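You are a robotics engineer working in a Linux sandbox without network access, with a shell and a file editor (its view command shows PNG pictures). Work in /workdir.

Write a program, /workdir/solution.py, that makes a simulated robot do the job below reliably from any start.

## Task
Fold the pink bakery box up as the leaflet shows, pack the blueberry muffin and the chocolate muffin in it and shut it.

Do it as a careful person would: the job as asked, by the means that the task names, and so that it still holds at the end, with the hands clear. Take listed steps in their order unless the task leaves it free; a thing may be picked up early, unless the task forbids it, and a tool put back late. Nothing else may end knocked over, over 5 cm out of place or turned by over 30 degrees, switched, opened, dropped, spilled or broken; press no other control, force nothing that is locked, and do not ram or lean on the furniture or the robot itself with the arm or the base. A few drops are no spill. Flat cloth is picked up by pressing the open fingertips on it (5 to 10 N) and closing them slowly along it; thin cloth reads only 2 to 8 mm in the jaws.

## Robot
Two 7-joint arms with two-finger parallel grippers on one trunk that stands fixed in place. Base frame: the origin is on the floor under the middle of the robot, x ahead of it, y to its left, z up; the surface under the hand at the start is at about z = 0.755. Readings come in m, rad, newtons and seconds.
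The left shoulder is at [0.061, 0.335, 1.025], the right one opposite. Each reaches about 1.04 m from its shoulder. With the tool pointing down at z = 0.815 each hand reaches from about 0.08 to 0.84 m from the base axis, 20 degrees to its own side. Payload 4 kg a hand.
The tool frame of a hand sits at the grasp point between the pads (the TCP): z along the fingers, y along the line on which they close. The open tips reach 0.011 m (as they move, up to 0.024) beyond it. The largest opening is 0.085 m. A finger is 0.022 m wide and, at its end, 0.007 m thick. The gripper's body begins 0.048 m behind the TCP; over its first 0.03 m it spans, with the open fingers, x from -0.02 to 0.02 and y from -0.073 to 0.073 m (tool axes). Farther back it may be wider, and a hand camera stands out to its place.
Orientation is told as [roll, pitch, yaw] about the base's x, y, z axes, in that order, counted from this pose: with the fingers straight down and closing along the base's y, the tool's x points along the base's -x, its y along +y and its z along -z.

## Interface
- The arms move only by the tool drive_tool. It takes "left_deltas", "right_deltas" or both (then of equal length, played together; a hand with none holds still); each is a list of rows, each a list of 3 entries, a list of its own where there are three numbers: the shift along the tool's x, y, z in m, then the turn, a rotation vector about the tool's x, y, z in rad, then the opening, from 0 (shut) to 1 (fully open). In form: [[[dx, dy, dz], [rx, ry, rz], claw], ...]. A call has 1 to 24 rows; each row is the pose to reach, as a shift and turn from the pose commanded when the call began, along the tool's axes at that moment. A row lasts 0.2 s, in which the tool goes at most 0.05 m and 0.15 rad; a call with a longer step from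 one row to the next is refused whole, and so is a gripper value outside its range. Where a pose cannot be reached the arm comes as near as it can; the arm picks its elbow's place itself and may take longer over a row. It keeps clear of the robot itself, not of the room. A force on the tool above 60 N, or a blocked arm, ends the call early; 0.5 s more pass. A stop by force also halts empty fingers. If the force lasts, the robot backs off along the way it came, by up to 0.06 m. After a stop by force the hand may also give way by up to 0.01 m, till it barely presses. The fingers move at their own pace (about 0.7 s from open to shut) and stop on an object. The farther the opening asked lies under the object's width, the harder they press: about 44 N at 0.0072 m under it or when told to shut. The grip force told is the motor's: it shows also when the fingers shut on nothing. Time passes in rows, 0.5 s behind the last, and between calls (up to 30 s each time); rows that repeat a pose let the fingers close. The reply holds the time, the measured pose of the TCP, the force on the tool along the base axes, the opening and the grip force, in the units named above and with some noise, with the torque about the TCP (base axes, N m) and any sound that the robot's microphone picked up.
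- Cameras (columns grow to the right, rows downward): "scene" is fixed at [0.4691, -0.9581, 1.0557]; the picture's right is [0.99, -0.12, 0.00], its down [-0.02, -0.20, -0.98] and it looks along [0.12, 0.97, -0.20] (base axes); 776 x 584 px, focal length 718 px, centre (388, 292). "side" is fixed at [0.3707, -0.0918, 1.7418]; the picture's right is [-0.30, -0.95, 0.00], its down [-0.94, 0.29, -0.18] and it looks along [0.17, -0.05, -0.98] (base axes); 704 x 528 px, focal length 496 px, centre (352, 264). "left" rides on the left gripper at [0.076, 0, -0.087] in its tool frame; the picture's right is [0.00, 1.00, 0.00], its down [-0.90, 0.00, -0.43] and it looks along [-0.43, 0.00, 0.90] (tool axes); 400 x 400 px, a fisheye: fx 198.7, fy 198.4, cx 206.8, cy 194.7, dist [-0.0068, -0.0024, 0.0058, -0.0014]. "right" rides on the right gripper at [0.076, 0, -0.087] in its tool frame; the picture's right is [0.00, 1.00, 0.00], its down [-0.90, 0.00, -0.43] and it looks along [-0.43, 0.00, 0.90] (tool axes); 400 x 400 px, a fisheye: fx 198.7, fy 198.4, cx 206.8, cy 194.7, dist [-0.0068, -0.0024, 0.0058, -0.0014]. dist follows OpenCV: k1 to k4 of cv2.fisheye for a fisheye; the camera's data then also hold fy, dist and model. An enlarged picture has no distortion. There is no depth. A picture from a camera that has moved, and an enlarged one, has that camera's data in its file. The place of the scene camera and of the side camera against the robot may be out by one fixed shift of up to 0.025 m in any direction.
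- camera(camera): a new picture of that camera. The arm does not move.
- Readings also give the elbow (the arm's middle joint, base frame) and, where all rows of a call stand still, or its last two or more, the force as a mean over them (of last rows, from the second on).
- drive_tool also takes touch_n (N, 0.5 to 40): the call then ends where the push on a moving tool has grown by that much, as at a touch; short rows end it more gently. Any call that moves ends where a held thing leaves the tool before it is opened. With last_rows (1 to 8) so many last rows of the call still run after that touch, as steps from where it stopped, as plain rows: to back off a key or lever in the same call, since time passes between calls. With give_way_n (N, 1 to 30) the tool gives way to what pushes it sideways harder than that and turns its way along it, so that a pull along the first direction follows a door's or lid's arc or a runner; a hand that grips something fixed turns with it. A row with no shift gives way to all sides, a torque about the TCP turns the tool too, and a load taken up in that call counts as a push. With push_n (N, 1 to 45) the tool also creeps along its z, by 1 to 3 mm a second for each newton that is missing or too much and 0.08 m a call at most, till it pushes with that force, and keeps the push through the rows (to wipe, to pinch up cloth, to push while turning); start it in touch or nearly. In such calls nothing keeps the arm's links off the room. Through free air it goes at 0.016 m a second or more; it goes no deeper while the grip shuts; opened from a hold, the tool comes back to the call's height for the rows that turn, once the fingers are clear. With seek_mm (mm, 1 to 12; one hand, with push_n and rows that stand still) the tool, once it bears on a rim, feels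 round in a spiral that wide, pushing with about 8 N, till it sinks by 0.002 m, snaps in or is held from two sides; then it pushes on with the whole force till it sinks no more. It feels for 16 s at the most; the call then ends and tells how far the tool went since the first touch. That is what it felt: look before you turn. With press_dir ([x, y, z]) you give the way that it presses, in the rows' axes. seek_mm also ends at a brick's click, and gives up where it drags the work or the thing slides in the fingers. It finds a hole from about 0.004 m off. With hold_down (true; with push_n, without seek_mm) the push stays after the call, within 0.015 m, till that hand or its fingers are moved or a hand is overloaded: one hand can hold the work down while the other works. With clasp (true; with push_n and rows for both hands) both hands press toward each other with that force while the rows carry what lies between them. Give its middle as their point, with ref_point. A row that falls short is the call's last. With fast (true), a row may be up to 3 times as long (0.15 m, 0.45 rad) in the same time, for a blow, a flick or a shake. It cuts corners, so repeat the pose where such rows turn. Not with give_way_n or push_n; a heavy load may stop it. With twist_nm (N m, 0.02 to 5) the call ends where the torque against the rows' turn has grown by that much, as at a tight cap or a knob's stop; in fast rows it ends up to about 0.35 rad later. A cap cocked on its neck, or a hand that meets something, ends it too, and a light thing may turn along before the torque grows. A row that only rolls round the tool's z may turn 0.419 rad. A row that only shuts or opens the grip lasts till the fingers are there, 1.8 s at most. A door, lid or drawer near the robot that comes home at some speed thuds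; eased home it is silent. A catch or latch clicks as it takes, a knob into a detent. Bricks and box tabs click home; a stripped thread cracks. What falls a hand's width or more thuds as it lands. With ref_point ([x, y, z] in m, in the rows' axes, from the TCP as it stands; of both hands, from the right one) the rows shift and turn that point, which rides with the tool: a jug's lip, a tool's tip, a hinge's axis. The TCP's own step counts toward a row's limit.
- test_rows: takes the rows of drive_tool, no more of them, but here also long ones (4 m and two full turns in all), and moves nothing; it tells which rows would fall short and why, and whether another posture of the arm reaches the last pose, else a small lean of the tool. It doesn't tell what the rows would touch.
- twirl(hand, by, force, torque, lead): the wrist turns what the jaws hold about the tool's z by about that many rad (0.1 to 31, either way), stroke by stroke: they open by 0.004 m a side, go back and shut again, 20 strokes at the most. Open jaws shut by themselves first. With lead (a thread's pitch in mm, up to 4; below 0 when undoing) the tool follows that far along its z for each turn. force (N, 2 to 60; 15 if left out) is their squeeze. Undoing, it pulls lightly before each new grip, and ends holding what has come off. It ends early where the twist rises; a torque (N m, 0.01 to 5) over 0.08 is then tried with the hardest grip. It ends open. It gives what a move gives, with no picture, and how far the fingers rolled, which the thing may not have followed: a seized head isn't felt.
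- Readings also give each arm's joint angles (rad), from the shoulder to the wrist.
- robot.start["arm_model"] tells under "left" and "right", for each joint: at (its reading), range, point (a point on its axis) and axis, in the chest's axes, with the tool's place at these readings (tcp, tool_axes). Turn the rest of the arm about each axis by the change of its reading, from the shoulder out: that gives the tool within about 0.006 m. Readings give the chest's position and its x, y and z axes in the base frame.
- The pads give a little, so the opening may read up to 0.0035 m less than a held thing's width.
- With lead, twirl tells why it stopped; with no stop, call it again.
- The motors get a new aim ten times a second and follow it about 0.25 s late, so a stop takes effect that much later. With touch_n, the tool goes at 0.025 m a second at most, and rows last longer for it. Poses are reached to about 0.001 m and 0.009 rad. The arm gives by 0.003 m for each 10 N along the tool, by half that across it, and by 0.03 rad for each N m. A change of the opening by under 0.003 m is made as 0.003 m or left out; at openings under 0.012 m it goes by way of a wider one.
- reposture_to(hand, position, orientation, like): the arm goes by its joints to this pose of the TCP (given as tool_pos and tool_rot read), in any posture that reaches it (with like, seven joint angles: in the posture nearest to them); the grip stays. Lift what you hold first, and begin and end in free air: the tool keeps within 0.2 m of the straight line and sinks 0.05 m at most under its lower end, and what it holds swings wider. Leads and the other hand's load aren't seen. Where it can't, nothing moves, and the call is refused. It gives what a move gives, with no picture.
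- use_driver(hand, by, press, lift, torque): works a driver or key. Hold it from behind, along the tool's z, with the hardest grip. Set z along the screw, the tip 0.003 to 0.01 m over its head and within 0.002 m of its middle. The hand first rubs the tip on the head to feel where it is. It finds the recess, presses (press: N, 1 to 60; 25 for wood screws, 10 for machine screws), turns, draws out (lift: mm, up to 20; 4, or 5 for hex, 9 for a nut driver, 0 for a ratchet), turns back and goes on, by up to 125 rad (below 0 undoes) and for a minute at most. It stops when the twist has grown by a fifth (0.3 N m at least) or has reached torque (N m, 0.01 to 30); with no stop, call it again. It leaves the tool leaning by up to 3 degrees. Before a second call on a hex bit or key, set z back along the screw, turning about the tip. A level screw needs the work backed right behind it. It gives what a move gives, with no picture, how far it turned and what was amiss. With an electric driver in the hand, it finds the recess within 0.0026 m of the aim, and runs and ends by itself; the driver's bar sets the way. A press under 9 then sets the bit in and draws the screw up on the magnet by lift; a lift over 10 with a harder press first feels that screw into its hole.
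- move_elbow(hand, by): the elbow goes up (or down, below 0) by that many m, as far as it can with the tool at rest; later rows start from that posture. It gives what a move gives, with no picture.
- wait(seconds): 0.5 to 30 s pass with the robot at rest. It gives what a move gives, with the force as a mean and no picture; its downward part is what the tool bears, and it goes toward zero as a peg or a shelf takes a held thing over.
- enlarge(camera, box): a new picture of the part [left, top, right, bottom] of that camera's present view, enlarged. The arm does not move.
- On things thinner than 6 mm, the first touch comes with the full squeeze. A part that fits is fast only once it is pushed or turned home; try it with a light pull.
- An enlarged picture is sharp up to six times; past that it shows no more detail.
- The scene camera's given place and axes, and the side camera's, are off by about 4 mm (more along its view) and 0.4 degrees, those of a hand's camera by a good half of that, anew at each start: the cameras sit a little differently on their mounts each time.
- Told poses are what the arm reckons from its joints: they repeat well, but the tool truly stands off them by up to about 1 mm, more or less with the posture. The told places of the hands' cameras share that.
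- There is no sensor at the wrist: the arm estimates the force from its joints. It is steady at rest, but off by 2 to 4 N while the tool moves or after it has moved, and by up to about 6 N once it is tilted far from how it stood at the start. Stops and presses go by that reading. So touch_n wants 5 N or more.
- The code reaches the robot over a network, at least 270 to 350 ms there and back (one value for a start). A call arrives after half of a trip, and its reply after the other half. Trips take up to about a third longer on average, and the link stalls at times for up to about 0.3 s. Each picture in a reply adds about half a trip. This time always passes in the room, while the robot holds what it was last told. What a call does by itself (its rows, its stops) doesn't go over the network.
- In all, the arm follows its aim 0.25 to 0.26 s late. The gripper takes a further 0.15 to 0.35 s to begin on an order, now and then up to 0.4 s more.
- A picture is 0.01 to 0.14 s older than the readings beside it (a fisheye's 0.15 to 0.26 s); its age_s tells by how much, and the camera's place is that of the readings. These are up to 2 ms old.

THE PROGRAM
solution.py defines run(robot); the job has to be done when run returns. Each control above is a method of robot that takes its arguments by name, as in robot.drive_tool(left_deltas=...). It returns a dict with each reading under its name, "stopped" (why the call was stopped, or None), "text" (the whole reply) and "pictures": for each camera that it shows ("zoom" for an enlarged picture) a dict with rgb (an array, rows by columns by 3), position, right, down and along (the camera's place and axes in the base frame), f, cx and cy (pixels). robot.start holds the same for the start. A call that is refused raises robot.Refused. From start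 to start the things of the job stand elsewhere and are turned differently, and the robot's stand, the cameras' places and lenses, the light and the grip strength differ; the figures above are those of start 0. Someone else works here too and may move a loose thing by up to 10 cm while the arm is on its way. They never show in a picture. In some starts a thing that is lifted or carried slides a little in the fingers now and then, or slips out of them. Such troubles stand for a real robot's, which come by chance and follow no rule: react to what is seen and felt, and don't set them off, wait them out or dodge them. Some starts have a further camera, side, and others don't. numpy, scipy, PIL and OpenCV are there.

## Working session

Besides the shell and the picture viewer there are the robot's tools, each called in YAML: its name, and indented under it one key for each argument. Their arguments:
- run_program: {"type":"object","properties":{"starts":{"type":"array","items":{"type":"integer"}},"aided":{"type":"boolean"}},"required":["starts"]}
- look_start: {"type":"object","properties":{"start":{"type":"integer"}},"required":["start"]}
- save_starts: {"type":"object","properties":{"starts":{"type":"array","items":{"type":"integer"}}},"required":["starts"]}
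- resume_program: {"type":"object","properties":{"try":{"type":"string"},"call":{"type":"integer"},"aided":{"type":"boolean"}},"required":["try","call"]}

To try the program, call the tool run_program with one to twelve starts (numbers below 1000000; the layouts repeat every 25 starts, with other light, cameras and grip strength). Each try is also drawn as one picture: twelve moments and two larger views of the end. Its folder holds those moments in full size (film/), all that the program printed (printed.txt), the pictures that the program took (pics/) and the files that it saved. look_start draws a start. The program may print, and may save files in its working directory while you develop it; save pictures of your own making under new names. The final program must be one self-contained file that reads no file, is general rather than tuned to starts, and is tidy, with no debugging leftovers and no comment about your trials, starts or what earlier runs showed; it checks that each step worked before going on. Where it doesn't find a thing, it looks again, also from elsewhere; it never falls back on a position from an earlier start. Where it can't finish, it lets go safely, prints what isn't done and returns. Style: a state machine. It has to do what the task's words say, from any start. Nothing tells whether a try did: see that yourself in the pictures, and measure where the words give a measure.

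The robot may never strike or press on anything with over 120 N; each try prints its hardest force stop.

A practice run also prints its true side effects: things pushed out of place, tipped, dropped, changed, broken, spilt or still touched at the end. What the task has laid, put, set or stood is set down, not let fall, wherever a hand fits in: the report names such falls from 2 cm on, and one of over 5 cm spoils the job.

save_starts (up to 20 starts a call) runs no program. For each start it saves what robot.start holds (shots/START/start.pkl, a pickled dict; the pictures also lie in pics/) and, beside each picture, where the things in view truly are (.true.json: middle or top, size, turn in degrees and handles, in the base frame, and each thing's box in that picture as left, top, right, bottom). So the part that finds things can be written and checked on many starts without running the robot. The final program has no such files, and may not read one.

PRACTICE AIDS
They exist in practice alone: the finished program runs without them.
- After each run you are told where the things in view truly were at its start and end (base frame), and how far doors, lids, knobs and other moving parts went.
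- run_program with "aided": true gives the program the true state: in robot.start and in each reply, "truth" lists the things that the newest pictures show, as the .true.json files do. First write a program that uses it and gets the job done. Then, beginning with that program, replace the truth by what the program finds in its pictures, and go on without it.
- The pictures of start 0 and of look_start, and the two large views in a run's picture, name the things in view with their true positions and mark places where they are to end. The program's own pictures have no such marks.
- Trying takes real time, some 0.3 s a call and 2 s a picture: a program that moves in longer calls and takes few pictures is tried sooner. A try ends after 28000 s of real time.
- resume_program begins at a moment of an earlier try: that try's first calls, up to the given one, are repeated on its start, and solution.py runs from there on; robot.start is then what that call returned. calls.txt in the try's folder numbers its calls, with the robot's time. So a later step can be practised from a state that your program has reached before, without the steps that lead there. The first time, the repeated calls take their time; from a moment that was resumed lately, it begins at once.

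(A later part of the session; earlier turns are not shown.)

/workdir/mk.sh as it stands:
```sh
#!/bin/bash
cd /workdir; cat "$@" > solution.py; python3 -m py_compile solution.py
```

resume_program:
  try: "080_start302"
  call: 81
  aided: true

```text
start 302: the program ran to its end; ended at 279 s after 7 calls; force stops 0; side effects: none; picture: runs/087_start302/film.png
truly, at the start (base frame, m): pink bakery box middle [0.542, -0.097, 0.756], turned -108.0 degrees; blueberry muffin middle [0.65, 0.066, 0.789], turned 179.0 degrees; pink bakery box inside top [0.546, -0.099, 0.757], turned -108.0 degrees; chocolate muffin middle [0.651, 0.165, 0.788], turned -141.0 degrees; pink bakery box left inner wall middle [0.596, 0.067, 0.756], turned to -0.1 degrees (shut 90.0, open 0.0); muffin board middle [0.65, 0.115, 0.762], turned -1.0 degrees; pink bakery box left wall top middle [0.585, 0.036, 0.756], turned to -0.1 degrees (shut 90.0, open 0.0); pink bakery box left front ear middle [0.502, 0.013, 0.756], turned to -0.0 degrees (shut 90.0, open 0.0); pink bakery box left outer wall middle [0.575, 0.004, 0.756], turned to 0.0 degrees (shut 90.0, open 0.0); pink bakery box left back ear middle [0.639, -0.032, 0.756], turned to 0.0 degrees (shut 90.0, open 0.0); pink bakery box right front ear middle [0.444, -0.162, 0.756], turned to -0.0 degrees (shut 90.0, open 0.0); pink bakery box right wall top middle [0.498, -0.231, 0.756], turned to 0.0 degrees (shut 90.0, open 0.0); pink bakery box front wall middle [0.472, -0.074, 0.756], turned to -0.0 degrees (shut 90.0, open 0.0); pink bakery box right inner wall middle [0.488, -0.262, 0.756], turned to 0.0 degrees (shut 90.0, open 0.0); pink bakery box right outer wall middle [0.509, -0.199, 0.756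], turned to -0.0 degrees (shut 90.0, open 0.0); pink bakery box right back ear middle [0.582, -0.207, 0.756], turned to -0.0 degrees (shut 90.0, open 0.0)
truly, at the end (base frame, m): pink bakery box middle [0.434, -0.255, 0.756], turned -78.0 degrees; blueberry muffin middle [0.65, 0.065, 0.787], turned 179.0 degrees; pink bakery box inside top [0.438, -0.254, 0.757], turned -78.0 degrees; chocolate muffin middle [0.651, 0.165, 0.787], turned -141.0 degrees; pink bakery box left inner wall middle [0.398, -0.086, 0.756], turned to -0.0 degrees (shut 90.0, open 0.0); pink bakery box right inner wall middle [0.471, -0.424, 0.756], turned to 0.1 degrees (shut 90.0, open 0.0); pink bakery box left front ear middle [0.376, -0.175, 0.786], turned to 26.0 degrees (shut 90.0, open 0.0); pink bakery box left wall top middle [0.405, -0.118, 0.756], turned to 0.0 degrees (shut 90.0, open 0.0); pink bakery box right wall top middle [0.464, -0.392, 0.756], turned to 0.2 degrees (shut 90.0, open 0.0); pink bakery box right front ear middle [0.403, -0.355, 0.784], turned to -12.8 degrees (shut 90.0, open 0.0); pink bakery box left outer wall middle [0.412, -0.15, 0.756], turned to 0.0 degrees (shut 90.0, open 0.0); pink bakery box right outer wall middle [0.457, -0.359, 0.756], turned to 0.0 degrees (shut 90.0, open 0.0); pink bakery box left back ear middle [0.48, -0.151, 0.774], turned to 5.0 degrees (shut 90.0, open 0.0); pink bakery box left lid wing middle [0.524, -0.146, 0.831], turned to 27.1 degrees (shut 90.0, open 0.0); pink bakery box right back ear middle [0.52, -0.331, 0.772], turned to 0.1 degrees (shut 90.0, open 0.0); pink bakery box right lid wing middle [0.57, -0.318, 0.826], turned to 1.3 degrees (shut 90.0, open 0.0)
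truly, parts that move: pink bakery box left inner wall turns from 90 (shut) to 0 (open) degrees: -0.1 at the start, -0.1 to -0 on the way, -0 at the end; pink bakery box left wall top turns from 90 (shut) to 0 (open) degrees: -0.1 at the start, -0.1 to 0 on the way, 0 at the end; pink bakery box left front ear turns from 90 (shut) to 0 (open) degrees: -0 at the start, -0 to 26 on the way, 26 at the end; pink bakery box left outer wall turns from 90 (shut) to 0 (open) degrees: 0 at the start, 0 to 0 on the way, 0 at the end; pink bakery box left back ear turns from 90 (shut) to 0 (open) degrees: 0 at the start, 0 to 5 on the way, 5 at the end; pink bakery box right front ear turns from 90 (shut) to 0 (open) degrees: -0 at the start, -12.8 to -0 on the way, -12.8 at the end; pink bakery box right wall top turns from 90 (shut) to 0 (open) degrees: 0 at the start, 0 to 0.2 on the way, 0.2 at the end; pink bakery box front wall turns from 90 (shut) to 0 (open) degrees: -0 at the start, -0 to 81 on the way, 81 at the end
["left hand out of reach, approached as far as the arm can: row 21 (row 21: the arm would meet the robot's body; short by 0.004 m and 0.052 rad)", "left joints allow a turn about the tool's z of: [0.0, -6.283]", "right joints allow a turn about the tool's z of: [2.793, -4.363]"]
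true 434.0 -255.0 -78.0 {'fro': 81, 'bac': 34, 'lfe': 26, 'lbe': 5, 'lw': 27, 'rbe': 0, 'rw': 1, 'rt': 0, 'ri': 0}
-1 tip [-69.1 -37.3  94.5] z [ 46.2  62.3 -63.1] [-0.8 -0.8  1.5] [ 1.6  0.8  0.4  1.9 -1.4 -0.4  3.1]
1 tip [174.   99.3 119.6] z [-70.5   0.1 -70.9] [-1.5 -1.7  1. ] [-0.6  1.  -0.3  1.  -0.3  1.6 -0.6]
  TXT 4 ["left hand out of reach, approached as far as the arm can: row 1 (row 1: the arm would meet the robot's body; short by 0.009 m and 0.0 rad)"]
  TXT 5 ["left hand out of reach, approached as far as the arm can: row 1 (row 1: the arm would meet the robot's body; short by 0.023 m and 0.0 rad)"]
   reposture 7 left [0.044, 0.627, -0.798, 2.215, 0.452, -0.176, 0.298]
-1 tip [-174.6  -24.8  125. ] z [ 70.8   0.5 -70.6] [ 0.4 -1.3  0.1] [ 0.   0.6 -0.8  2.2  0.5 -0.2  0.3]
1 tip [175.4 -25.7 125.3] z [-71.    0.2 -70.5] [ 0.4 -1.4  0.4] [-1.2  1.1 -1.1  1.4  0.2  1.4  1.9]
```

```bash
cd /workdir && ./mk.sh src/a_core.py src/b_eyes.py src/c_moves.py src/d_job.py && awk 'length>120' solution.py; cp solution.py final_088.py; cp -r src src_bak_088; python3 -m pyflakes solution.py 2>&1 | head; diff final_080.py final_088.py | grep -c '^[<>]'
```

```text
python3.13: No module named pyflakes
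57
```

run_program:
  starts: [400,401,402,403,404,405,406,407,408,409,410,411]

```text
start 400: the program ran to its end; ended at 586 s after 205 calls; force stops 0; side effects: none; picture: runs/088_start400/film.png
truly, at the start (base frame, m): pink bakery box middle [0.513, -0.275, 0.756], turned -46.0 degrees; blueberry muffin middle [0.497, 0.079, 0.787], turned 63.0 degrees; pink bakery box inside top [0.516, -0.272, 0.757], turned -46.0 degrees; chocolate muffin middle [0.586, 0.033, 0.787], turned 103.0 degrees; pink bakery box right front ear middle [0.524, -0.392, 0.756], turned to -0.0 degrees (shut 90.0, open 0.0); pink bakery box right outer wall middle [0.587, -0.352, 0.756], turned to -0.0 degrees (shut 90.0, open 0.0); pink bakery box front wall middle [0.459, -0.326, 0.756], turned to 0.0 degrees (shut 90.0, open 0.0); pink bakery box right wall top middle [0.61, -0.376, 0.756], turned to -0.0 degrees (shut 90.0, open 0.0); pink bakery box right inner wall middle [0.633, -0.4, 0.756], turned to -0.0 degrees (shut 90.0, open 0.0); pink bakery box right back ear middle [0.629, -0.291, 0.756], turned to 0.0 degrees (shut 90.0, open 0.0); pink bakery box back wall middle [0.567, -0.223, 0.756], turned to -0.0 degrees (shut 90.0, open 0.0); pink bakery box left front ear middle [0.397, -0.259, 0.756], turned to -0.0 degrees (shut 90.0, open 0.0); pink bakery box left outer wall middle [0.439, -0.198, 0.756], turned to -0.0 degrees (shut 90.0, open 0.0); pink bakery box right lid wing middle [0.682, -0.238, 0.756], turned to 0.0 degrees (shut 90.0, open 0.0); pink bakery box left back ear middle [0.501, -0.158, 0.756], turned to 0.0 degrees (shut 90.0, open 0.0); pink bakery box lid middle [0.62, -0.173, 0.756], turned to -0.0 degrees (shut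 90.0, open 0.0)
truly, at the end (base frame, m): pink bakery box middle [0.466, -0.256, 0.756], turned -89.0 degrees; blueberry muffin middle [0.482, -0.228, 0.777], turned 4.0 degrees; pink bakery box inside top [0.47, -0.256, 0.757], turned -89.0 degrees; chocolate muffin middle [0.483, -0.284, 0.777], turned 45.0 degrees; pink bakery box right wall top middle [0.467, -0.33, 0.818], turned to 90.3 degrees (shut 90.0, open 0.0); pink bakery box left wall top middle [0.465, -0.183, 0.818], turned to 87.7 degrees (shut 90.0, open 0.0); muffin board middle [0.542, 0.056, 0.761], turned -117.0 degrees; pink bakery box right outer wall middle [0.468, -0.332, 0.787], turned to 89.6 degrees (shut 90.0, open 0.0); pink bakery box right front ear middle [0.442, -0.33, 0.785], turned to 89.3 degrees (shut 90.0, open 0.0); pink bakery box left outer wall middle [0.465, -0.18, 0.787], turned to 89.6 degrees (shut 90.0, open 0.0); pink bakery box right inner wall middle [0.467, -0.327, 0.788], turned to 89.0 degrees (shut 90.0, open 0.0); pink bakery box right lid wing middle [0.468, -0.32, 0.794], turned to 98.7 degrees (shut 90.0, open 0.0); pink bakery box left front ear middle [0.44, -0.183, 0.785], turned to 89.3 degrees (shut 90.0, open 0.0); pink bakery box left lid wing middle [0.467, -0.191, 0.793], turned to 94.4 degrees (shut 90.0, open 0.0); pink bakery box left inner wall middle [0.465, -0.185, 0.788], turned to 91.6 degrees (shut 90.0, open 0.0); pink bakery box right back ear middle [0.492, -0.33, 0.785], turned to 89.4 degrees (shut 90.0, open 0.0)
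truly, parts that move: pink bakery box right front ear turns from 90 (shut) to 0 (open) degrees: -0 at the start, -27.7 to 155.4 on the way, 89.3 at the end; pink bakery box right outer wall turns from 90 (shut) to 0 (open) degrees: -0 at the start, -0 to 90.4 on the way, 89.6 at the end; pink bakery box front wall turns from 90 (shut) to 0 (open) degrees: 0 at the start, 0 to 150.2 on the way, 89.2 at the end; pink bakery box right wall top turns from 90 (shut) to 0 (open) degrees: -0 at the start, -0 to 93.7 on the way, 90.3 at the end; pink bakery box right inner wall turns from 90 (shut) to 0 (open) degrees: -0 at the start, -0 to 105.5 on the way, 89 at the end; pink bakery box right back ear turns from 90 (shut) to 0 (open) degrees: 0 at the start, -20.1 to 154.6 on the way, 89.4 at the end; pink bakery box back wall turns from 90 (shut) to 0 (open) degrees: -0 at the start, -0 to 146.7 on the way, 91.2 at the end; pink bakery box left front ear turns from 90 (shut) to 0 (open) degrees: -0 at the start, -27.7 to 151.3 on the way, 89.3 at the end
done

start 401: the program ran to its end; ended at 561 s after 200 calls; force stops 0; side effects: none; picture: runs/088_start401/film.png
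truly, at the start (base frame, m): pink bakery box middle [0.437, -0.045, 0.756], turned -103.0 degrees; blueberry muffin middle [0.607, 0.193, 0.787], turned -107.0 degrees; pink bakery box inside top [0.441, -0.046, 0.757], turned -103.0 degrees; chocolate muffin middle [0.511, 0.222, 0.787], turned -67.0 degrees; pink bakery box right outer wall middle [0.414, -0.15, 0.756], turned to -0.0 degrees (shut 90.0, open 0.0); pink bakery box right back ear middle [0.488, -0.151, 0.756], turned to 0.0 degrees (shut 90.0, open 0.0); pink bakery box right wall top middle [0.406, -0.182, 0.756], turned to -0.0 degrees (shut 90.0, open 0.0); pink bakery box right inner wall middle [0.399, -0.214, 0.756], turned to -0.0 degrees (shut 90.0, open 0.0); pink bakery box right front ear middle [0.346, -0.119, 0.756], turned to -0.0 degrees (shut 90.0, open 0.0); pink bakery box back wall middle [0.51, -0.062, 0.756], turned to -0.0 degrees (shut 90.0, open 0.0); muffin board middle [0.559, 0.207, 0.761], turned 73.0 degrees; pink bakery box right lid wing middle [0.561, -0.166, 0.756], turned to 0.0 degrees (shut 90.0, open 0.0); pink bakery box front wall middle [0.365, -0.029, 0.756], turned to 0.0 degrees (shut 90.0, open 0.0); pink bakery box lid middle [0.582, -0.078, 0.756], turned to -0.0 degrees (shut 90.0, open 0.0); pink bakery box left inner wall middle [0.476, 0.123, 0.756], turned to -0.0 degrees (shut 90.0, open 0.0); pink bakery box left back ear middle [0.528, 0.028, 0.756], turned to 0.0 degrees (shut 90.0, open 0.0)
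truly, at the end (base frame, m): pink bakery box middle [0.411, -0.189, 0.756], turned -89.0 degrees; blueberry muffin middle [0.425, -0.158, 0.777], turned 179.0 degrees; chocolate muffin middle [0.426, -0.216, 0.777], turned -138.0 degrees; pink bakery box left wall top middle [0.409, -0.115, 0.818], turned to 86.9 degrees (shut 90.0, open 0.0); pink bakery box right wall top middle [0.412, -0.263, 0.818], turned to 90.0 degrees (shut 90.0, open 0.0); pink bakery box left outer wall middle [0.409, -0.113, 0.787], turned to 89.6 degrees (shut 90.0, open 0.0); pink bakery box right outer wall middle [0.412, -0.265, 0.787], turned to 89.6 degrees (shut 90.0, open 0.0); pink bakery box left front ear middle [0.384, -0.116, 0.785], turned to 89.3 degrees (shut 90.0, open 0.0); pink bakery box right front ear middle [0.387, -0.263, 0.785], turned to 89.3 degrees (shut 90.0, open 0.0); pink bakery box left inner wall middle [0.409, -0.118, 0.788], turned to 92.4 degrees (shut 90.0, open 0.0); pink bakery box left lid wing middle [0.41, -0.124, 0.793], turned to 96.0 degrees (shut 90.0, open 0.0); pink bakery box right inner wall middle [0.412, -0.26, 0.788], turned to 89.3 degrees (shut 90.0, open 0.0); pink bakery box right lid wing middle [0.413, -0.254, 0.793], turned to 96.2 degrees (shut 90.0, open 0.0); pink bakery box left back ear middle [0.433, -0.115, 0.785], turned to 89.4 degrees (shut 90.0, open 0.0); pink bakery box right back ear middle [0.436, -0.262, 0.785], turned to 89.4 degrees (shut 90.0, open 0.0); pink bakery box lid middle [0.41, -0.189, 0.816], turned to 91.5 degrees (shut 90.0, open 0.0)
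truly, parts that move: pink bakery box right outer wall turns from 90 (shut) to 0 (open) degrees: -0 at the start, -0 to 90.4 on the way, 89.6 at the end; pink bakery box right back ear turns from 90 (shut) to 0 (open) degrees: 0 at the start, -19.5 to 153.2 on the way, 89.4 at the end; pink bakery box right wall top turns from 90 (shut) to 0 (open) degrees: -0 at the start, -0 to 90.1 on the way, 90 at the end; pink bakery box right inner wall turns from 90 (shut) to 0 (open) degrees: -0 at the start, -0 to 106.5 on the way, 89.3 at the end; pink bakery box right front ear turns from 90 (shut) to 0 (open) degrees: -0 at the start, -31.8 to 155.4 on the way, 89.3 at the end; pink bakery box back wall turns from 90 (shut) to 0 (open) degrees: -0 at the start, -0 to 146.4 on the way, 91.2 at the end; pink bakery box right lid wing turns from 90 (shut) to 0 (open) degrees: 0 at the start, -0.4 to 163 on the way, 96.2 at the end; pink bakery box front wall turns from 90 (shut) to 0 (open) degrees: 0 at the start, 0 to 151.3 on the way, 89.2 at the end
done

start 402: the program ran to its end; ended at 567 s after 211 calls; force stops 0; side effects: none; picture: runs/088_start402/film.png
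truly, at the start (base frame, m): pink bakery box middle [0.542, -0.097, 0.756], turned -108.0 degrees; blueberry muffin middle [0.65, 0.066, 0.789], turned 179.0 degrees; pink bakery box inside top [0.546, -0.099, 0.757], turned -108.0 degrees; chocolate muffin middle [0.651, 0.165, 0.788], turned -141.0 degrees; pink bakery box left inner wall middle [0.596, 0.067, 0.756], turned to -0.1 degrees (shut 90.0, open 0.0); muffin board middle [0.65, 0.115, 0.762], turned -1.0 degrees; pink bakery box right wall top middle [0.498, -0.231, 0.756], turned to 0.0 degrees (shut 90.0, open 0.0); pink bakery box right outer wall middle [0.509, -0.199, 0.756], turned to -0.0 degrees (shut 90.0, open 0.0); pink bakery box right inner wall middle [0.488, -0.262, 0.756], turned to 0.0 degrees (shut 90.0, open 0.0); pink bakery box left wall top middle [0.585, 0.036, 0.756], turned to -0.1 degrees (shut 90.0, open 0.0); pink bakery box right front ear middle [0.444, -0.162, 0.756], turned to -0.0 degrees (shut 90.0, open 0.0); pink bakery box left front ear middle [0.502, 0.013, 0.756], turned to -0.0 degrees (shut 90.0, open 0.0); pink bakery box right back ear middle [0.582, -0.207, 0.756], turned to -0.0 degrees (shut 90.0, open 0.0); pink bakery box left outer wall middle [0.575, 0.004, 0.756], turned to 0.0 degrees (shut 90.0, open 0.0); pink bakery box front wall middle [0.472, -0.074, 0.756], turned to -0.0 degrees (shut 90.0, open 0.0); pink bakery box back wall middle [0.613, -0.12, 0.756], turned to 0.1 degrees (shut 90.0, open 0.0)
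truly, at the end (base frame, m): pink bakery box middle [0.466, -0.251, 0.756], turned -89.0 degrees; blueberry muffin middle [0.48, -0.278, 0.777], turned 114.0 degrees; pink bakery box inside top [0.47, -0.251, 0.757], turned -89.0 degrees; chocolate muffin middle [0.48, -0.221, 0.777], turned 145.0 degrees; pink bakery box right wall top middle [0.467, -0.325, 0.818], turned to 88.3 degrees (shut 90.0, open 0.0); pink bakery box left wall top middle [0.464, -0.178, 0.818], turned to 87.8 degrees (shut 90.0, open 0.0); pink bakery box right outer wall middle [0.467, -0.327, 0.787], turned to 89.6 degrees (shut 90.0, open 0.0); pink bakery box left outer wall middle [0.464, -0.175, 0.787], turned to 89.6 degrees (shut 90.0, open 0.0); pink bakery box right front ear middle [0.442, -0.326, 0.785], turned to 89.4 degrees (shut 90.0, open 0.0); pink bakery box left front ear middle [0.439, -0.178, 0.785], turned to 89.3 degrees (shut 90.0, open 0.0); pink bakery box right inner wall middle [0.467, -0.322, 0.788], turned to 91.0 degrees (shut 90.0, open 0.0); pink bakery box left inner wall middle [0.464, -0.181, 0.788], turned to 91.5 degrees (shut 90.0, open 0.0); pink bakery box left lid wing middle [0.465, -0.186, 0.794], turned to 96.2 degrees (shut 90.0, open 0.0); pink bakery box right lid wing middle [0.468, -0.315, 0.794], turned to 98.7 degrees (shut 90.0, open 0.0); pink bakery box left back ear middle [0.488, -0.177, 0.785], turned to 89.4 degrees (shut 90.0, open 0.0); pink bakery box right back ear middle [0.492, -0.324, 0.785], turned to 89.4 degrees (shut 90.0, open 0.0)
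truly, parts that move: pink bakery box left inner wall turns from 90 (shut) to 0 (open) degrees: -0.1 at the start, -0.1 to 105.2 on the way, 91.5 at the end; pink bakery box right wall top turns from 90 (shut) to 0 (open) degrees: 0 at the start, 0 to 88.4 on the way, 88.3 at the end; pink bakery box right outer wall turns from 90 (shut) to 0 (open) degrees: -0 at the start, -0 to 90.4 on the way, 89.6 at the end; pink bakery box right inner wall turns from 90 (shut) to 0 (open) degrees: 0 at the start, 0 to 106.2 on the way, 91 at the end; pink bakery box left wall top turns from 90 (shut) to 0 (open) degrees: -0.1 at the start, -0.1 to 88.8 on the way, 87.8 at the end; pink bakery box right front ear turns from 90 (shut) to 0 (open) degrees: -0 at the start, -27.7 to 155.3 on the way, 89.4 at the end; pink bakery box left front ear turns from 90 (shut) to 0 (open) degrees: -0 at the start, -27.7 to 153.5 on the way, 89.3 at the end; pink bakery box right back ear turns from 90 (shut) to 0 (open) degrees: -0 at the start, -18.7 to 151 on the way, 89.4 at the end
done

start 403: the program ran to its end; ended at 539 s after 203 calls; force stops 0; side effects: none; picture: runs/088_start403/film.png
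truly, at the start (base frame, m): pink bakery box middle [0.557, -0.212, 0.756], turned -96.0 degrees; blueberry muffin middle [0.543, 0.16, 0.787], turned 55.0 degrees; pink bakery box inside top [0.561, -0.213, 0.757], turned -96.0 degrees; chocolate muffin middle [0.625, 0.103, 0.787], turned 95.0 degrees; pink bakery box right front ear middle [0.475, -0.296, 0.756], turned to -0.0 degrees (shut 90.0, open 0.0); pink bakery box front wall middle [0.483, -0.205, 0.756], turned to 0.0 degrees (shut 90.0, open 0.0); muffin board middle [0.584, 0.132, 0.761], turned -125.0 degrees; pink bakery box right outer wall middle [0.545, -0.319, 0.756], turned to -0.0 degrees (shut 90.0, open 0.0); pink bakery box right wall top middle [0.542, -0.352, 0.756], turned to -0.0 degrees (shut 90.0, open 0.0); pink bakery box right inner wall middle [0.538, -0.384, 0.756], turned to -0.0 degrees (shut 90.0, open 0.0); pink bakery box left inner wall middle [0.575, -0.04, 0.756], turned to -0.0 degrees (shut 90.0, open 0.0); pink bakery box left front ear middle [0.494, -0.113, 0.756], turned to -0.0 degrees (shut 90.0, open 0.0); pink bakery box right back ear middle [0.619, -0.312, 0.756], turned to 0.0 degrees (shut 90.0, open 0.0); pink bakery box back wall middle [0.631, -0.22, 0.756], turned to -0.0 degrees (shut 90.0, open 0.0); pink bakery box left wall top middle [0.571, -0.073, 0.756], turned to -0.0 degrees (shut 90.0, open 0.0); pink bakery box left outer wall middle [0.568, -0.106, 0.756], turned to -0.0 degrees (shut 90.0, open 0.0)
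truly, at the end (base frame, m): pink bakery box middle [0.469, -0.226, 0.756], turned -88.0 degrees; pink bakery box inside top [0.473, -0.226, 0.757], turned -88.0 degrees; chocolate muffin middle [0.485, -0.256, 0.777], turned 29.0 degrees; pink bakery box left wall top middle [0.466, -0.152, 0.818], turned to 86.7 degrees (shut 90.0, open 0.0); pink bakery box right wall top middle [0.472, -0.3, 0.818], turned to 88.5 degrees (shut 90.0, open 0.0); pink bakery box left outer wall middle [0.466, -0.15, 0.787], turned to 89.6 degrees (shut 90.0, open 0.0); pink bakery box right outer wall middle [0.472, -0.302, 0.787], turned to 89.6 degrees (shut 90.0, open 0.0); pink bakery box right front ear middle [0.446, -0.3, 0.785], turned to 89.3 degrees (shut 90.0, open 0.0); pink bakery box left front ear middle [0.441, -0.153, 0.785], turned to 89.4 degrees (shut 90.0, open 0.0); pink bakery box left inner wall middle [0.466, -0.155, 0.788], turned to 92.7 degrees (shut 90.0, open 0.0); pink bakery box left lid wing middle [0.467, -0.161, 0.793], turned to 95.4 degrees (shut 90.0, open 0.0); pink bakery box right inner wall middle [0.471, -0.297, 0.788], turned to 90.8 degrees (shut 90.0, open 0.0); pink bakery box right lid wing middle [0.472, -0.289, 0.794], turned to 100.0 degrees (shut 90.0, open 0.0); pink bakery box left back ear middle [0.49, -0.151, 0.785], turned to 89.4 degrees (shut 90.0, open 0.0); pink bakery box right back ear middle [0.496, -0.299, 0.785], turned to 89.4 degrees (shut 90.0, open 0.0); muffin board middle [0.584, 0.132, 0.761], turned -125.0 degrees
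truly, parts that move: pink bakery box right front ear turns from 90 (shut) to 0 (open) degrees: -0 at the start, -28.8 to 154.9 on the way, 89.3 at the end; pink bakery box front wall turns from 90 (shut) to 0 (open) degrees: 0 at the start, 0 to 150.7 on the way, 89.2 at the end; pink bakery box right outer wall turns from 90 (shut) to 0 (open) degrees: -0 at the start, -0 to 90.3 on the way, 89.6 at the end; pink bakery box right wall top turns from 90 (shut) to 0 (open) degrees: -0 at the start, -0 to 88.6 on the way, 88.5 at the end; pink bakery box right inner wall turns from 90 (shut) to 0 (open) degrees: -0 at the start, -0 to 106.3 on the way, 90.8 at the end; pink bakery box left inner wall turns from 90 (shut) to 0 (open) degrees: -0 at the start, -0 to 107.4 on the way, 92.7 at the end; pink bakery box left front ear turns from 90 (shut) to 0 (open) degrees: -0 at the start, -28.8 to 154.5 on the way, 89.4 at the end; pink bakery box right back ear turns from 90 (shut) to 0 (open) degrees: 0 at the start, -17 to 151.6 on the way, 89.4 at the end
done

start 404: the program ran to its end; ended at 548 s after 200 calls; force stops 0; side effects: none; picture: runs/088_start404/film.png
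truly, at the start (base frame, m): pink bakery box middle [0.472, -0.221, 0.756], turned -149.0 degrees; blueberry muffin middle [0.47, 0.112, 0.787], turned 81.0 degrees; pink bakery box inside top [0.474, -0.224, 0.757], turned -149.0 degrees; chocolate muffin middle [0.569, 0.097, 0.787], turned 121.0 degrees; muffin board middle [0.52, 0.104, 0.761], turned -99.0 degrees; pink bakery box right back ear middle [0.429, -0.33, 0.756], turned to 0.0 degrees (shut 90.0, open 0.0); pink bakery box back wall middle [0.51, -0.285, 0.756], turned to -0.0 degrees (shut 90.0, open 0.0); pink bakery box right outer wall middle [0.379, -0.275, 0.756], turned to -0.0 degrees (shut 90.0, open 0.0); pink bakery box right lid wing middle [0.469, -0.394, 0.756], turned to 0.0 degrees (shut 90.0, open 0.0); pink bakery box lid middle [0.547, -0.348, 0.756], turned to -0.0 degrees (shut 90.0, open 0.0); pink bakery box right wall top middle [0.351, -0.292, 0.756], turned to -0.0 degrees (shut 90.0, open 0.0); pink bakery box right inner wall middle [0.323, -0.309, 0.756], turned to -0.0 degrees (shut 90.0, open 0.0); pink bakery box right front ear middle [0.355, -0.205, 0.756], turned to -0.0 degrees (shut 90.0, open 0.0); pink bakery box front wall middle [0.434, -0.157, 0.756], turned to 0.0 degrees (shut 90.0, open 0.0); pink bakery box left back ear middle [0.588, -0.237, 0.756], turned to 0.0 degrees (shut 90.0, open 0.0); pink bakery box left outer wall middle [0.564, -0.167, 0.756], turned to -0.0 degrees (shut 90.0, open 0.0)
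truly, at the end (base frame, m): pink bakery box middle [0.41, -0.236, 0.756], turned -86.0 degrees; blueberry muffin middle [0.427, -0.264, 0.777], turned 22.0 degrees; pink bakery box inside top [0.414, -0.236, 0.757], turned -86.0 degrees; chocolate muffin middle [0.423, -0.206, 0.777], turned 58.0 degrees; pink bakery box left wall top middle [0.405, -0.162, 0.818], turned to 86.9 degrees (shut 90.0, open 0.0); pink bakery box right wall top middle [0.414, -0.31, 0.818], turned to 88.4 degrees (shut 90.0, open 0.0); pink bakery box left outer wall middle [0.405, -0.16, 0.787], turned to 89.6 degrees (shut 90.0, open 0.0); pink bakery box right front ear middle [0.389, -0.311, 0.785], turned to 89.3 degrees (shut 90.0, open 0.0); pink bakery box right outer wall middle [0.414, -0.312, 0.787], turned to 89.6 degrees (shut 90.0, open 0.0); pink bakery box left inner wall middle [0.405, -0.165, 0.788], turned to 92.4 degrees (shut 90.0, open 0.0); pink bakery box left front ear middle [0.38, -0.164, 0.785], turned to 89.3 degrees (shut 90.0, open 0.0); pink bakery box left lid wing middle [0.407, -0.171, 0.793], turned to 97.2 degrees (shut 90.0, open 0.0); pink bakery box right inner wall middle [0.414, -0.307, 0.788], turned to 90.9 degrees (shut 90.0, open 0.0); pink bakery box right lid wing middle [0.415, -0.299, 0.794], turned to 100.9 degrees (shut 90.0, open 0.0); pink bakery box left back ear middle [0.429, -0.161, 0.785], turned to 89.4 degrees (shut 90.0, open 0.0); pink bakery box right back ear middle [0.438, -0.308, 0.785], turned to 89.4 degrees (shut 90.0, open 0.0)
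truly, parts that move: pink bakery box right back ear turns from 90 (shut) to 0 (open) degrees: 0 at the start, -17.4 to 152.7 on the way, 89.4 at the end; pink bakery box back wall turns from 90 (shut) to 0 (open) degrees: -0 at the start, -0 to 145.7 on the way, 91.2 at the end; pink bakery box right outer wall turns from 90 (shut) to 0 (open) degrees: -0 at the start, -0 to 90.4 on the way, 89.6 at the end; pink bakery box right lid wing turns from 90 (shut) to 0 (open) degrees: 0 at the start, -0.8 to 170.9 on the way, 100.9 at the end; pink bakery box lid turns from 90 (shut) to 0 (open) degrees: -0 at the start, -0 to 91.5 on the way, 91.5 at the end; pink bakery box right wall top turns from 90 (shut) to 0 (open) degrees: -0 at the start, -0 to 88.4 on the way, 88.4 at the end; pink bakery box right inner wall turns from 90 (shut) to 0 (open) degrees: -0 at the start, -0 to 106.9 on the way, 90.9 at the end; pink bakery box right front ear turns from 90 (shut) to 0 (open) degrees: -0 at the start, -31 to 155.4 on the way, 89.3 at the end
done

start 405: the program ran to its end; ended at 552 s after 203 calls; force stops 0; side effects: none; picture: runs/088_start405/film.png
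truly, at the start (base frame, m): pink bakery box middle [0.549, -0.154, 0.756], turned -65.0 degrees; blueberry muffin middle [0.592, 0.144, 0.787], turned 159.0 degrees; pink bakery box inside top [0.552, -0.153, 0.757], turned -65.0 degrees; chocolate muffin middle [0.627, 0.238, 0.787], turned -161.0 degrees; pink bakery box front wall middle [0.482, -0.186, 0.756], turned to 0.0 degrees (shut 90.0, open 0.0); pink bakery box right front ear middle [0.522, -0.269, 0.756], turned to -0.0 degrees (shut 90.0, open 0.0); pink bakery box right outer wall middle [0.594, -0.251, 0.756], turned to -0.0 degrees (shut 90.0, open 0.0); pink bakery box left front ear middle [0.444, -0.102, 0.756], turned to -0.0 degrees (shut 90.0, open 0.0); muffin board middle [0.61, 0.191, 0.761], turned -21.0 degrees; pink bakery box back wall middle [0.616, -0.123, 0.756], turned to -0.0 degrees (shut 90.0, open 0.0); pink bakery box right wall top middle [0.608, -0.281, 0.756], turned to -0.0 degrees (shut 90.0, open 0.0); pink bakery box left outer wall middle [0.503, -0.058, 0.756], turned to -0.0 degrees (shut 90.0, open 0.0); pink bakery box right back ear middle [0.653, -0.207, 0.756], turned to 0.0 degrees (shut 90.0, open 0.0); pink bakery box right inner wall middle [0.622, -0.311, 0.756], turned to -0.0 degrees (shut 90.0, open 0.0); pink bakery box left wall top middle [0.489, -0.027, 0.756], turned to -0.0 degrees (shut 90.0, open 0.0); pink bakery box left back ear middle [0.575, -0.04, 0.756], turned to 0.0 degrees (shut 90.0, open 0.0)
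truly, at the end (base frame, m): pink bakery box middle [0.463, -0.19, 0.756], turned -91.0 degrees; blueberry muffin middle [0.477, -0.219, 0.777], turned 87.0 degrees; pink bakery box inside top [0.467, -0.19, 0.757], turned -91.0 degrees; pink bakery box right wall top middle [0.462, -0.263, 0.818], turned to 88.3 degrees (shut 90.0, open 0.0); pink bakery box left wall top middle [0.463, -0.116, 0.818], turned to 86.8 degrees (shut 90.0, open 0.0); pink bakery box right outer wall middle [0.462, -0.266, 0.787], turned to 89.6 degrees (shut 90.0, open 0.0); pink bakery box left outer wall middle [0.463, -0.114, 0.787], turned to 89.6 degrees (shut 90.0, open 0.0); pink bakery box left front ear middle [0.438, -0.116, 0.785], turned to 89.3 degrees (shut 90.0, open 0.0); pink bakery box right front ear middle [0.437, -0.263, 0.785], turned to 89.3 degrees (shut 90.0, open 0.0); pink bakery box right inner wall middle [0.462, -0.26, 0.788], turned to 91.0 degrees (shut 90.0, open 0.0); pink bakery box left inner wall middle [0.463, -0.119, 0.788], turned to 92.5 degrees (shut 90.0, open 0.0); pink bakery box left lid wing middle [0.464, -0.124, 0.793], turned to 95.2 degrees (shut 90.0, open 0.0); pink bakery box right lid wing middle [0.463, -0.253, 0.794], turned to 99.5 degrees (shut 90.0, open 0.0); pink bakery box right back ear middle [0.486, -0.263, 0.785], turned to 89.4 degrees (shut 90.0, open 0.0); pink bakery box left back ear middle [0.488, -0.116, 0.785], turned to 89.4 degrees (shut 90.0, open 0.0); pink bakery box lid middle [0.462, -0.19, 0.816], turned to 91.5 degrees (shut 90.0, open 0.0)
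truly, parts that move: pink bakery box front wall turns from 90 (shut) to 0 (open) degrees: 0 at the start, 0 to 151.6 on the way, 89.2 at the end; pink bakery box right front ear turns from 90 (shut) to 0 (open) degrees: -0 at the start, -33.1 to 153.6 on the way, 89.3 at the end; pink bakery box right outer wall turns from 90 (shut) to 0 (open) degrees: -0 at the start, -0 to 90.3 on the way, 89.6 at the end; pink bakery box left front ear turns from 90 (shut) to 0 (open) degrees: -0 at the start, -33.1 to 153.8 on the way, 89.3 at the end; pink bakery box back wall turns from 90 (shut) to 0 (open) degrees: -0 at the start, -0 to 145.8 on the way, 91.2 at the end; pink bakery box right wall top turns from 90 (shut) to 0 (open) degrees: -0 at the start, -0 to 88.3 on the way, 88.3 at the end; pink bakery box left outer wall turns from 90 (shut) to 0 (open) degrees: -0 at the start, -0 to 90.4 on the way, 89.6 at the end; pink bakery box right back ear turns from 90 (shut) to 0 (open) degrees: 0 at the start, -17.5 to 153.4 on the way, 89.4 at the end
done

start 406: the program ran to its end; ended at 547 s after 198 calls; force stops 0; side effects: none; picture: runs/088_start406/film.png
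truly, at the start (base frame, m): pink bakery box middle [0.509, -0.109, 0.756], turned -111.0 degrees; blueberry muffin middle [0.686, 0.186, 0.787], turned -102.0 degrees; pink bakery box inside top [0.513, -0.111, 0.757], turned -111.0 degrees; chocolate muffin middle [0.588, 0.206, 0.787], turned -62.0 degrees; pink bakery box right outer wall middle [0.471, -0.209, 0.756], turned to -0.0 degrees (shut 90.0, open 0.0); pink bakery box right wall top middle [0.459, -0.24, 0.756], turned to -0.0 degrees (shut 90.0, open 0.0); pink bakery box right back ear middle [0.544, -0.221, 0.756], turned to 0.0 degrees (shut 90.0, open 0.0); pink bakery box right inner wall middle [0.447, -0.27, 0.756], turned to -0.0 degrees (shut 90.0, open 0.0); pink bakery box right front ear middle [0.408, -0.169, 0.756], turned to -0.0 degrees (shut 90.0, open 0.0); pink bakery box back wall middle [0.579, -0.136, 0.756], turned to -0.0 degrees (shut 90.0, open 0.0); pink bakery box right lid wing middle [0.614, -0.247, 0.756], turned to 0.0 degrees (shut 90.0, open 0.0); pink bakery box front wall middle [0.44, -0.082, 0.756], turned to 0.0 degrees (shut 90.0, open 0.0); pink bakery box lid middle [0.647, -0.163, 0.756], turned to -0.0 degrees (shut 90.0, open 0.0); pink bakery box left back ear middle [0.61, -0.05, 0.756], turned to 0.0 degrees (shut 90.0, open 0.0); pink bakery box left outer wall middle [0.548, -0.01, 0.756], turned to -0.0 degrees (shut 90.0, open 0.0); pink bakery box tuck flap middle [0.713, -0.188, 0.756], turned to -0.0 degrees (shut 90.0, open 0.0)
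truly, at the end (base frame, m): pink bakery box middle [0.466, -0.187, 0.756], turned -89.0 degrees; blueberry muffin middle [0.481, -0.157, 0.777], turned -178.0 degrees; pink bakery box inside top [0.47, -0.187, 0.757], turned -89.0 degrees; chocolate muffin middle [0.482, -0.214, 0.777], turned -136.0 degrees; pink bakery box left wall top middle [0.465, -0.113, 0.818], turned to 87.0 degrees (shut 90.0, open 0.0); pink bakery box right wall top middle [0.467, -0.26, 0.818], turned to 88.1 degrees (shut 90.0, open 0.0); pink bakery box left outer wall middle [0.465, -0.111, 0.787], turned to 89.6 degrees (shut 90.0, open 0.0); pink bakery box right outer wall middle [0.467, -0.263, 0.787], turned to 89.6 degrees (shut 90.0, open 0.0); pink bakery box right front ear middle [0.442, -0.261, 0.785], turned to 89.3 degrees (shut 90.0, open 0.0); pink bakery box left front ear middle [0.44, -0.113, 0.785], turned to 89.3 degrees (shut 90.0, open 0.0); pink bakery box left inner wall middle [0.465, -0.116, 0.788], turned to 92.3 degrees (shut 90.0, open 0.0); pink bakery box left lid wing middle [0.466, -0.121, 0.793], turned to 95.9 degrees (shut 90.0, open 0.0); pink bakery box right inner wall middle [0.467, -0.258, 0.788], turned to 91.3 degrees (shut 90.0, open 0.0); pink bakery box right lid wing middle [0.468, -0.252, 0.793], turned to 96.3 degrees (shut 90.0, open 0.0); pink bakery box left back ear middle [0.489, -0.113, 0.785], turned to 89.4 degrees (shut 90.0, open 0.0); pink bakery box right back ear middle [0.491, -0.26, 0.785], turned to 89.4 degrees (shut 90.0, open 0.0)
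truly, parts that move: pink bakery box right outer wall turns from 90 (shut) to 0 (open) degrees: -0 at the start, -0 to 90.4 on the way, 89.6 at the end; pink bakery box right wall top turns from 90 (shut) to 0 (open) degrees: -0 at the start, -0 to 88.1 on the way, 88.1 at the end; pink bakery box right back ear turns from 90 (shut) to 0 (open) degrees: 0 at the start, -17.8 to 153.2 on the way, 89.4 at the end; pink bakery box right inner wall turns from 90 (shut) to 0 (open) degrees: -0 at the start, -0 to 106.6 on the way, 91.3 at the end; pink bakery box right front ear turns from 90 (shut) to 0 (open) degrees: -0 at the start, -29.7 to 155.1 on the way, 89.3 at the end; pink bakery box back wall turns from 90 (shut) to 0 (open) degrees: -0 at the start, -0 to 145.9 on the way, 91.1 at the end; pink bakery box right lid wing turns from 90 (shut) to 0 (open) degrees: 0 at the start, -0.2 to 163.7 on the way, 96.3 at the end; pink bakery box front wall turns from 90 (shut) to 0 (open) degrees: 0 at the start, 0 to 150.9 on the way, 89.2 at the end
done

start 407: the program ran to its end; ended at 555 s after 208 calls; force stops 0; side effects: none; picture: runs/088_start407/film.png
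truly, at the start (base frame, m): pink bakery box middle [0.645, -0.171, 0.756], turned -67.0 degrees; blueberry muffin middle [0.643, 0.113, 0.787], turned 103.0 degrees; pink bakery box inside top [0.649, -0.169, 0.757], turned -67.0 degrees; chocolate muffin middle [0.74, 0.135, 0.787], turned 143.0 degrees; pink bakery box front wall middle [0.577, -0.199, 0.756], turned to 0.0 degrees (shut 90.0, open 0.0); pink bakery box right front ear middle [0.614, -0.284, 0.756], turned to -0.0 degrees (shut 90.0, open 0.0); pink bakery box left front ear middle [0.543, -0.114, 0.756], turned to -0.0 degrees (shut 90.0, open 0.0); pink bakery box left inner wall middle [0.578, -0.011, 0.756], turned to -0.0 degrees (shut 90.0, open 0.0); pink bakery box right outer wall middle [0.686, -0.27, 0.756], turned to -0.0 degrees (shut 90.0, open 0.0); pink bakery box left wall top middle [0.591, -0.041, 0.756], turned to -0.0 degrees (shut 90.0, open 0.0); pink bakery box right wall top middle [0.699, -0.3, 0.756], turned to -0.0 degrees (shut 90.0, open 0.0); pink bakery box right inner wall middle [0.712, -0.33, 0.756], turned to -0.0 degrees (shut 90.0, open 0.0); pink bakery box left outer wall middle [0.604, -0.072, 0.756], turned to -0.0 degrees (shut 90.0, open 0.0); muffin board middle [0.692, 0.124, 0.761], turned -77.0 degrees; pink bakery box back wall middle [0.714, -0.142, 0.756], turned to -0.0 degrees (shut 90.0, open 0.0); pink bakery box right back ear middle [0.747, -0.228, 0.756], turned to 0.0 degrees (shut 90.0, open 0.0)
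truly, at the end (base frame, m): pink bakery box middle [0.56, -0.169, 0.756], turned -87.0 degrees; blueberry muffin middle [0.575, -0.197, 0.777], turned 36.0 degrees; pink bakery box inside top [0.564, -0.168, 0.757], turned -87.0 degrees; chocolate muffin middle [0.572, -0.138, 0.777], turned 73.0 degrees; pink bakery box left wall top middle [0.556, -0.095, 0.818], turned to 87.2 degrees (shut 90.0, open 0.0); pink bakery box right wall top middle [0.563, -0.242, 0.818], turned to 88.3 degrees (shut 90.0, open 0.0); pink bakery box left outer wall middle [0.556, -0.093, 0.787], turned to 89.6 degrees (shut 90.0, open 0.0); pink bakery box right outer wall middle [0.563, -0.245, 0.787], turned to 89.6 degrees (shut 90.0, open 0.0); pink bakery box right front ear middle [0.538, -0.243, 0.785], turned to 89.3 degrees (shut 90.0, open 0.0); pink bakery box left front ear middle [0.531, -0.096, 0.785], turned to 89.3 degrees (shut 90.0, open 0.0); pink bakery box left inner wall middle [0.556, -0.098, 0.788], turned to 92.1 degrees (shut 90.0, open 0.0); pink bakery box left lid wing middle [0.558, -0.103, 0.793], turned to 95.6 degrees (shut 90.0, open 0.0); pink bakery box right inner wall middle [0.563, -0.239, 0.788], turned to 91.1 degrees (shut 90.0, open 0.0); pink bakery box right lid wing middle [0.564, -0.233, 0.793], turned to 98.3 degrees (shut 90.0, open 0.0); pink bakery box left back ear middle [0.58, -0.094, 0.785], turned to 89.4 degrees (shut 90.0, open 0.0); pink bakery box right back ear middle [0.587, -0.241, 0.785], turned to 89.4 degrees (shut 90.0, open 0.0)
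truly, parts that move: pink bakery box front wall turns from 90 (shut) to 0 (open) degrees: 0 at the start, 0 to 148.9 on the way, 89.2 at the end; pink bakery box right front ear turns from 90 (shut) to 0 (open) degrees: -0 at the start, -26.6 to 155.7 on the way, 89.3 at the end; pink bakery box left front ear turns from 90 (shut) to 0 (open) degrees: -0 at the start, -26.6 to 154.5 on the way, 89.3 at the end; pink bakery box left inner wall turns from 90 (shut) to 0 (open) degrees: -0 at the start, -0 to 105.2 on the way, 92.1 at the end; pink bakery box right outer wall turns from 90 (shut) to 0 (open) degrees: -0 at the start, -0 to 90.4 on the way, 89.6 at the end; pink bakery box left wall top turns from 90 (shut) to 0 (open) degrees: -0 at the start, -0 to 88.6 on the way, 87.2 at the end; pink bakery box right wall top turns from 90 (shut) to 0 (open) degrees: -0 at the start, -0 to 88.3 on the way, 88.3 at the end; pink bakery box right inner wall turns from 90 (shut) to 0 (open) degrees: -0 at the start, -0 to 107.2 on the way, 91.1 at the end
done

start 408: the program ran to its end; ended at 545 s after 204 calls; force stops 0; side effects: none; picture: runs/088_start408/film.png
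truly, at the start (base frame, m): pink bakery box middle [0.499, -0.185, 0.756], turned -68.0 degrees; blueberry muffin middle [0.564, 0.231, 0.787], turned 43.0 degrees; pink bakery box inside top [0.503, -0.184, 0.757], turned -68.0 degrees; chocolate muffin middle [0.633, 0.158, 0.787], turned 83.0 degrees; pink bakery box right front ear middle [0.466, -0.298, 0.756], turned to -0.0 degrees (shut 90.0, open 0.0); pink bakery box right outer wall middle [0.539, -0.284, 0.756], turned to -0.0 degrees (shut 90.0, open 0.0); pink bakery box front wall middle [0.43, -0.213, 0.756], turned to 0.0 degrees (shut 90.0, open 0.0); pink bakery box right wall top middle [0.551, -0.315, 0.756], turned to -0.0 degrees (shut 90.0, open 0.0); pink bakery box right inner wall middle [0.564, -0.346, 0.756], turned to -0.0 degrees (shut 90.0, open 0.0); pink bakery box right back ear middle [0.601, -0.244, 0.756], turned to 0.0 degrees (shut 90.0, open 0.0); pink bakery box back wall middle [0.568, -0.157, 0.756], turned to -0.0 degrees (shut 90.0, open 0.0); pink bakery box left front ear middle [0.397, -0.127, 0.756], turned to -0.0 degrees (shut 90.0, open 0.0); pink bakery box left outer wall middle [0.459, -0.086, 0.756], turned to -0.0 degrees (shut 90.0, open 0.0); pink bakery box left back ear middle [0.532, -0.073, 0.756], turned to 0.0 degrees (shut 90.0, open 0.0); pink bakery box right lid wing middle [0.67, -0.214, 0.756], turned to 0.0 degrees (shut 90.0, open 0.0); pink bakery box lid middle [0.636, -0.13, 0.756], turned to -0.0 degrees (shut 90.0, open 0.0)
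truly, at the end (base frame, m): pink bakery box middle [0.419, -0.188, 0.756], turned -90.0 degrees; blueberry muffin middle [0.434, -0.157, 0.777], turned -36.0 degrees; pink bakery box inside top [0.423, -0.188, 0.757], turned -90.0 degrees; chocolate muffin middle [0.434, -0.215, 0.777], turned 10.0 degrees; pink bakery box right wall top middle [0.419, -0.262, 0.818], turned to 88.7 degrees (shut 90.0, open 0.0); pink bakery box left wall top middle [0.419, -0.114, 0.818], turned to 87.9 degrees (shut 90.0, open 0.0); pink bakery box right outer wall middle [0.419, -0.264, 0.787], turned to 89.6 degrees (shut 90.0, open 0.0); pink bakery box left outer wall middle [0.419, -0.112, 0.787], turned to 89.6 degrees (shut 90.0, open 0.0); pink bakery box right front ear middle [0.394, -0.262, 0.785], turned to 89.3 degrees (shut 90.0, open 0.0); pink bakery box left front ear middle [0.394, -0.114, 0.785], turned to 89.3 degrees (shut 90.0, open 0.0); pink bakery box right inner wall middle [0.419, -0.259, 0.788], turned to 90.6 degrees (shut 90.0, open 0.0); pink bakery box left inner wall middle [0.419, -0.117, 0.788], turned to 91.5 degrees (shut 90.0, open 0.0); pink bakery box right lid wing middle [0.42, -0.253, 0.793], turned to 97.6 degrees (shut 90.0, open 0.0); pink bakery box left lid wing middle [0.42, -0.124, 0.793], turned to 97.4 degrees (shut 90.0, open 0.0); pink bakery box right back ear middle [0.443, -0.262, 0.785], turned to 89.4 degrees (shut 90.0, open 0.0); pink bakery box left back ear middle [0.444, -0.115, 0.785], turned to 89.4 degrees (shut 90.0, open 0.0)
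truly, parts that move: pink bakery box right front ear turns from 90 (shut) to 0 (open) degrees: -0 at the start, -36.9 to 155 on the way, 89.3 at the end; pink bakery box right outer wall turns from 90 (shut) to 0 (open) degrees: -0 at the start, -0 to 90.4 on the way, 89.6 at the end; pink bakery box front wall turns from 90 (shut) to 0 (open) degrees: 0 at the start, 0 to 152.4 on the way, 89.2 at the end; pink bakery box right wall top turns from 90 (shut) to 0 (open) degrees: -0 at the start, -0 to 88.9 on the way, 88.7 at the end; pink bakery box right inner wall turns from 90 (shut) to 0 (open) degrees: -0 at the start, -0 to 107.6 on the way, 90.6 at the end; pink bakery box right back ear turns from 90 (shut) to 0 (open) degrees: 0 at the start, -14.8 to 154.6 on the way, 89.4 at the end; pink bakery box back wall turns from 90 (shut) to 0 (open) degrees: -0 at the start, -0 to 145.3 on the way, 90.9 at the end; pink bakery box left front ear turns from 90 (shut) to 0 (open) degrees: -0 at the start, -36.9 to 151.1 on the way, 89.3 at the end
done

start 409: the program ran to its end; ended at 547 s after 204 calls; force stops 0; side effects: none; picture: runs/088_start409/film.png
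truly, at the start (base frame, m): pink bakery box middle [0.545, -0.127, 0.756], turned -34.0 degrees; blueberry muffin middle [0.633, 0.186, 0.787], turned -67.0 degrees; pink bakery box inside top [0.547, -0.123, 0.757], turned -34.0 degrees; chocolate muffin middle [0.541, 0.148, 0.787], turned -27.0 degrees; pink bakery box front wall middle [0.504, -0.188, 0.756], turned to 0.0 degrees (shut 90.0, open 0.0); pink bakery box right front ear middle [0.582, -0.238, 0.756], turned to -0.0 degrees (shut 90.0, open 0.0); pink bakery box left front ear middle [0.428, -0.136, 0.756], turned to -0.0 degrees (shut 90.0, open 0.0); pink bakery box right outer wall middle [0.634, -0.186, 0.756], turned to -0.0 degrees (shut 90.0, open 0.0); muffin board middle [0.587, 0.167, 0.761], turned 113.0 degrees; pink bakery box left outer wall middle [0.456, -0.068, 0.756], turned to -0.0 degrees (shut 90.0, open 0.0); pink bakery box right wall top middle [0.662, -0.204, 0.756], turned to -0.0 degrees (shut 90.0, open 0.0); pink bakery box back wall middle [0.586, -0.065, 0.756], turned to -0.0 degrees (shut 90.0, open 0.0); pink bakery box left wall top middle [0.428, -0.049, 0.756], turned to -0.0 degrees (shut 90.0, open 0.0); pink bakery box right inner wall middle [0.689, -0.222, 0.756], turned to -0.0 degrees (shut 90.0, open 0.0); pink bakery box right back ear middle [0.662, -0.117, 0.756], turned to 0.0 degrees (shut 90.0, open 0.0); pink bakery box left back ear middle [0.508, -0.015, 0.756], turned to 0.0 degrees (shut 90.0, open 0.0)
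truly, at the end (base frame, m): pink bakery box middle [0.464, -0.191, 0.756], turned -89.0 degrees; blueberry muffin middle [0.478, -0.159, 0.777], turned -140.0 degrees; pink bakery box inside top [0.468, -0.191, 0.757], turned -89.0 degrees; chocolate muffin middle [0.48, -0.219, 0.777], turned -95.0 degrees; pink bakery box right wall top middle [0.466, -0.265, 0.818], turned to 90.5 degrees (shut 90.0, open 0.0); pink bakery box left wall top middle [0.462, -0.117, 0.818], turned to 86.8 degrees (shut 90.0, open 0.0); pink bakery box right outer wall middle [0.466, -0.267, 0.787], turned to 89.6 degrees (shut 90.0, open 0.0); pink bakery box right front ear middle [0.441, -0.265, 0.785], turned to 89.3 degrees (shut 90.0, open 0.0); pink bakery box left outer wall middle [0.462, -0.115, 0.787], turned to 89.6 degrees (shut 90.0, open 0.0); pink bakery box left front ear middle [0.437, -0.118, 0.785], turned to 89.3 degrees (shut 90.0, open 0.0); pink bakery box right inner wall middle [0.466, -0.262, 0.788], turned to 88.8 degrees (shut 90.0, open 0.0); pink bakery box right lid wing middle [0.467, -0.256, 0.793], turned to 97.0 degrees (shut 90.0, open 0.0); pink bakery box left lid wing middle [0.463, -0.125, 0.793], turned to 94.9 degrees (shut 90.0, open 0.0); pink bakery box left inner wall middle [0.462, -0.12, 0.788], turned to 92.5 degrees (shut 90.0, open 0.0); pink bakery box left back ear middle [0.486, -0.117, 0.785], turned to 89.4 degrees (shut 90.0, open 0.0); pink bakery box right back ear middle [0.49, -0.264, 0.785], turned to 89.4 degrees (shut 90.0, open 0.0)
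truly, parts that move: pink bakery box front wall turns from 90 (shut) to 0 (open) degrees: 0 at the start, 0 to 151.3 on the way, 89.2 at the end; pink bakery box right front ear turns from 90 (shut) to 0 (open) degrees: -0 at the start, -31.7 to 153.1 on the way, 89.3 at the end; pink bakery box left front ear turns from 90 (shut) to 0 (open) degrees: -0 at the start, -31.7 to 153.5 on the way, 89.3 at the end; pink bakery box right outer wall turns from 90 (shut) to 0 (open) degrees: -0 at the start, -0 to 90.4 on the way, 89.6 at the end; pink bakery box left outer wall turns from 90 (shut) to 0 (open) degrees: -0 at the start, -0 to 90.4 on the way, 89.6 at the end; pink bakery box right wall top turns from 90 (shut) to 0 (open) degrees: -0 at the start, -0 to 92.2 on the way, 90.5 at the end; pink bakery box back wall turns from 90 (shut) to 0 (open) degrees: -0 at the start, -0 to 146.4 on the way, 91.2 at the end; pink bakery box left wall top turns from 90 (shut) to 0 (open) degrees: -0 at the start, -0 to 88.5 on the way, 86.8 at the end
done

start 410: the program ran to its end; ended at 549 s after 202 calls; force stops 0; side effects: none; picture: runs/088_start410/film.png
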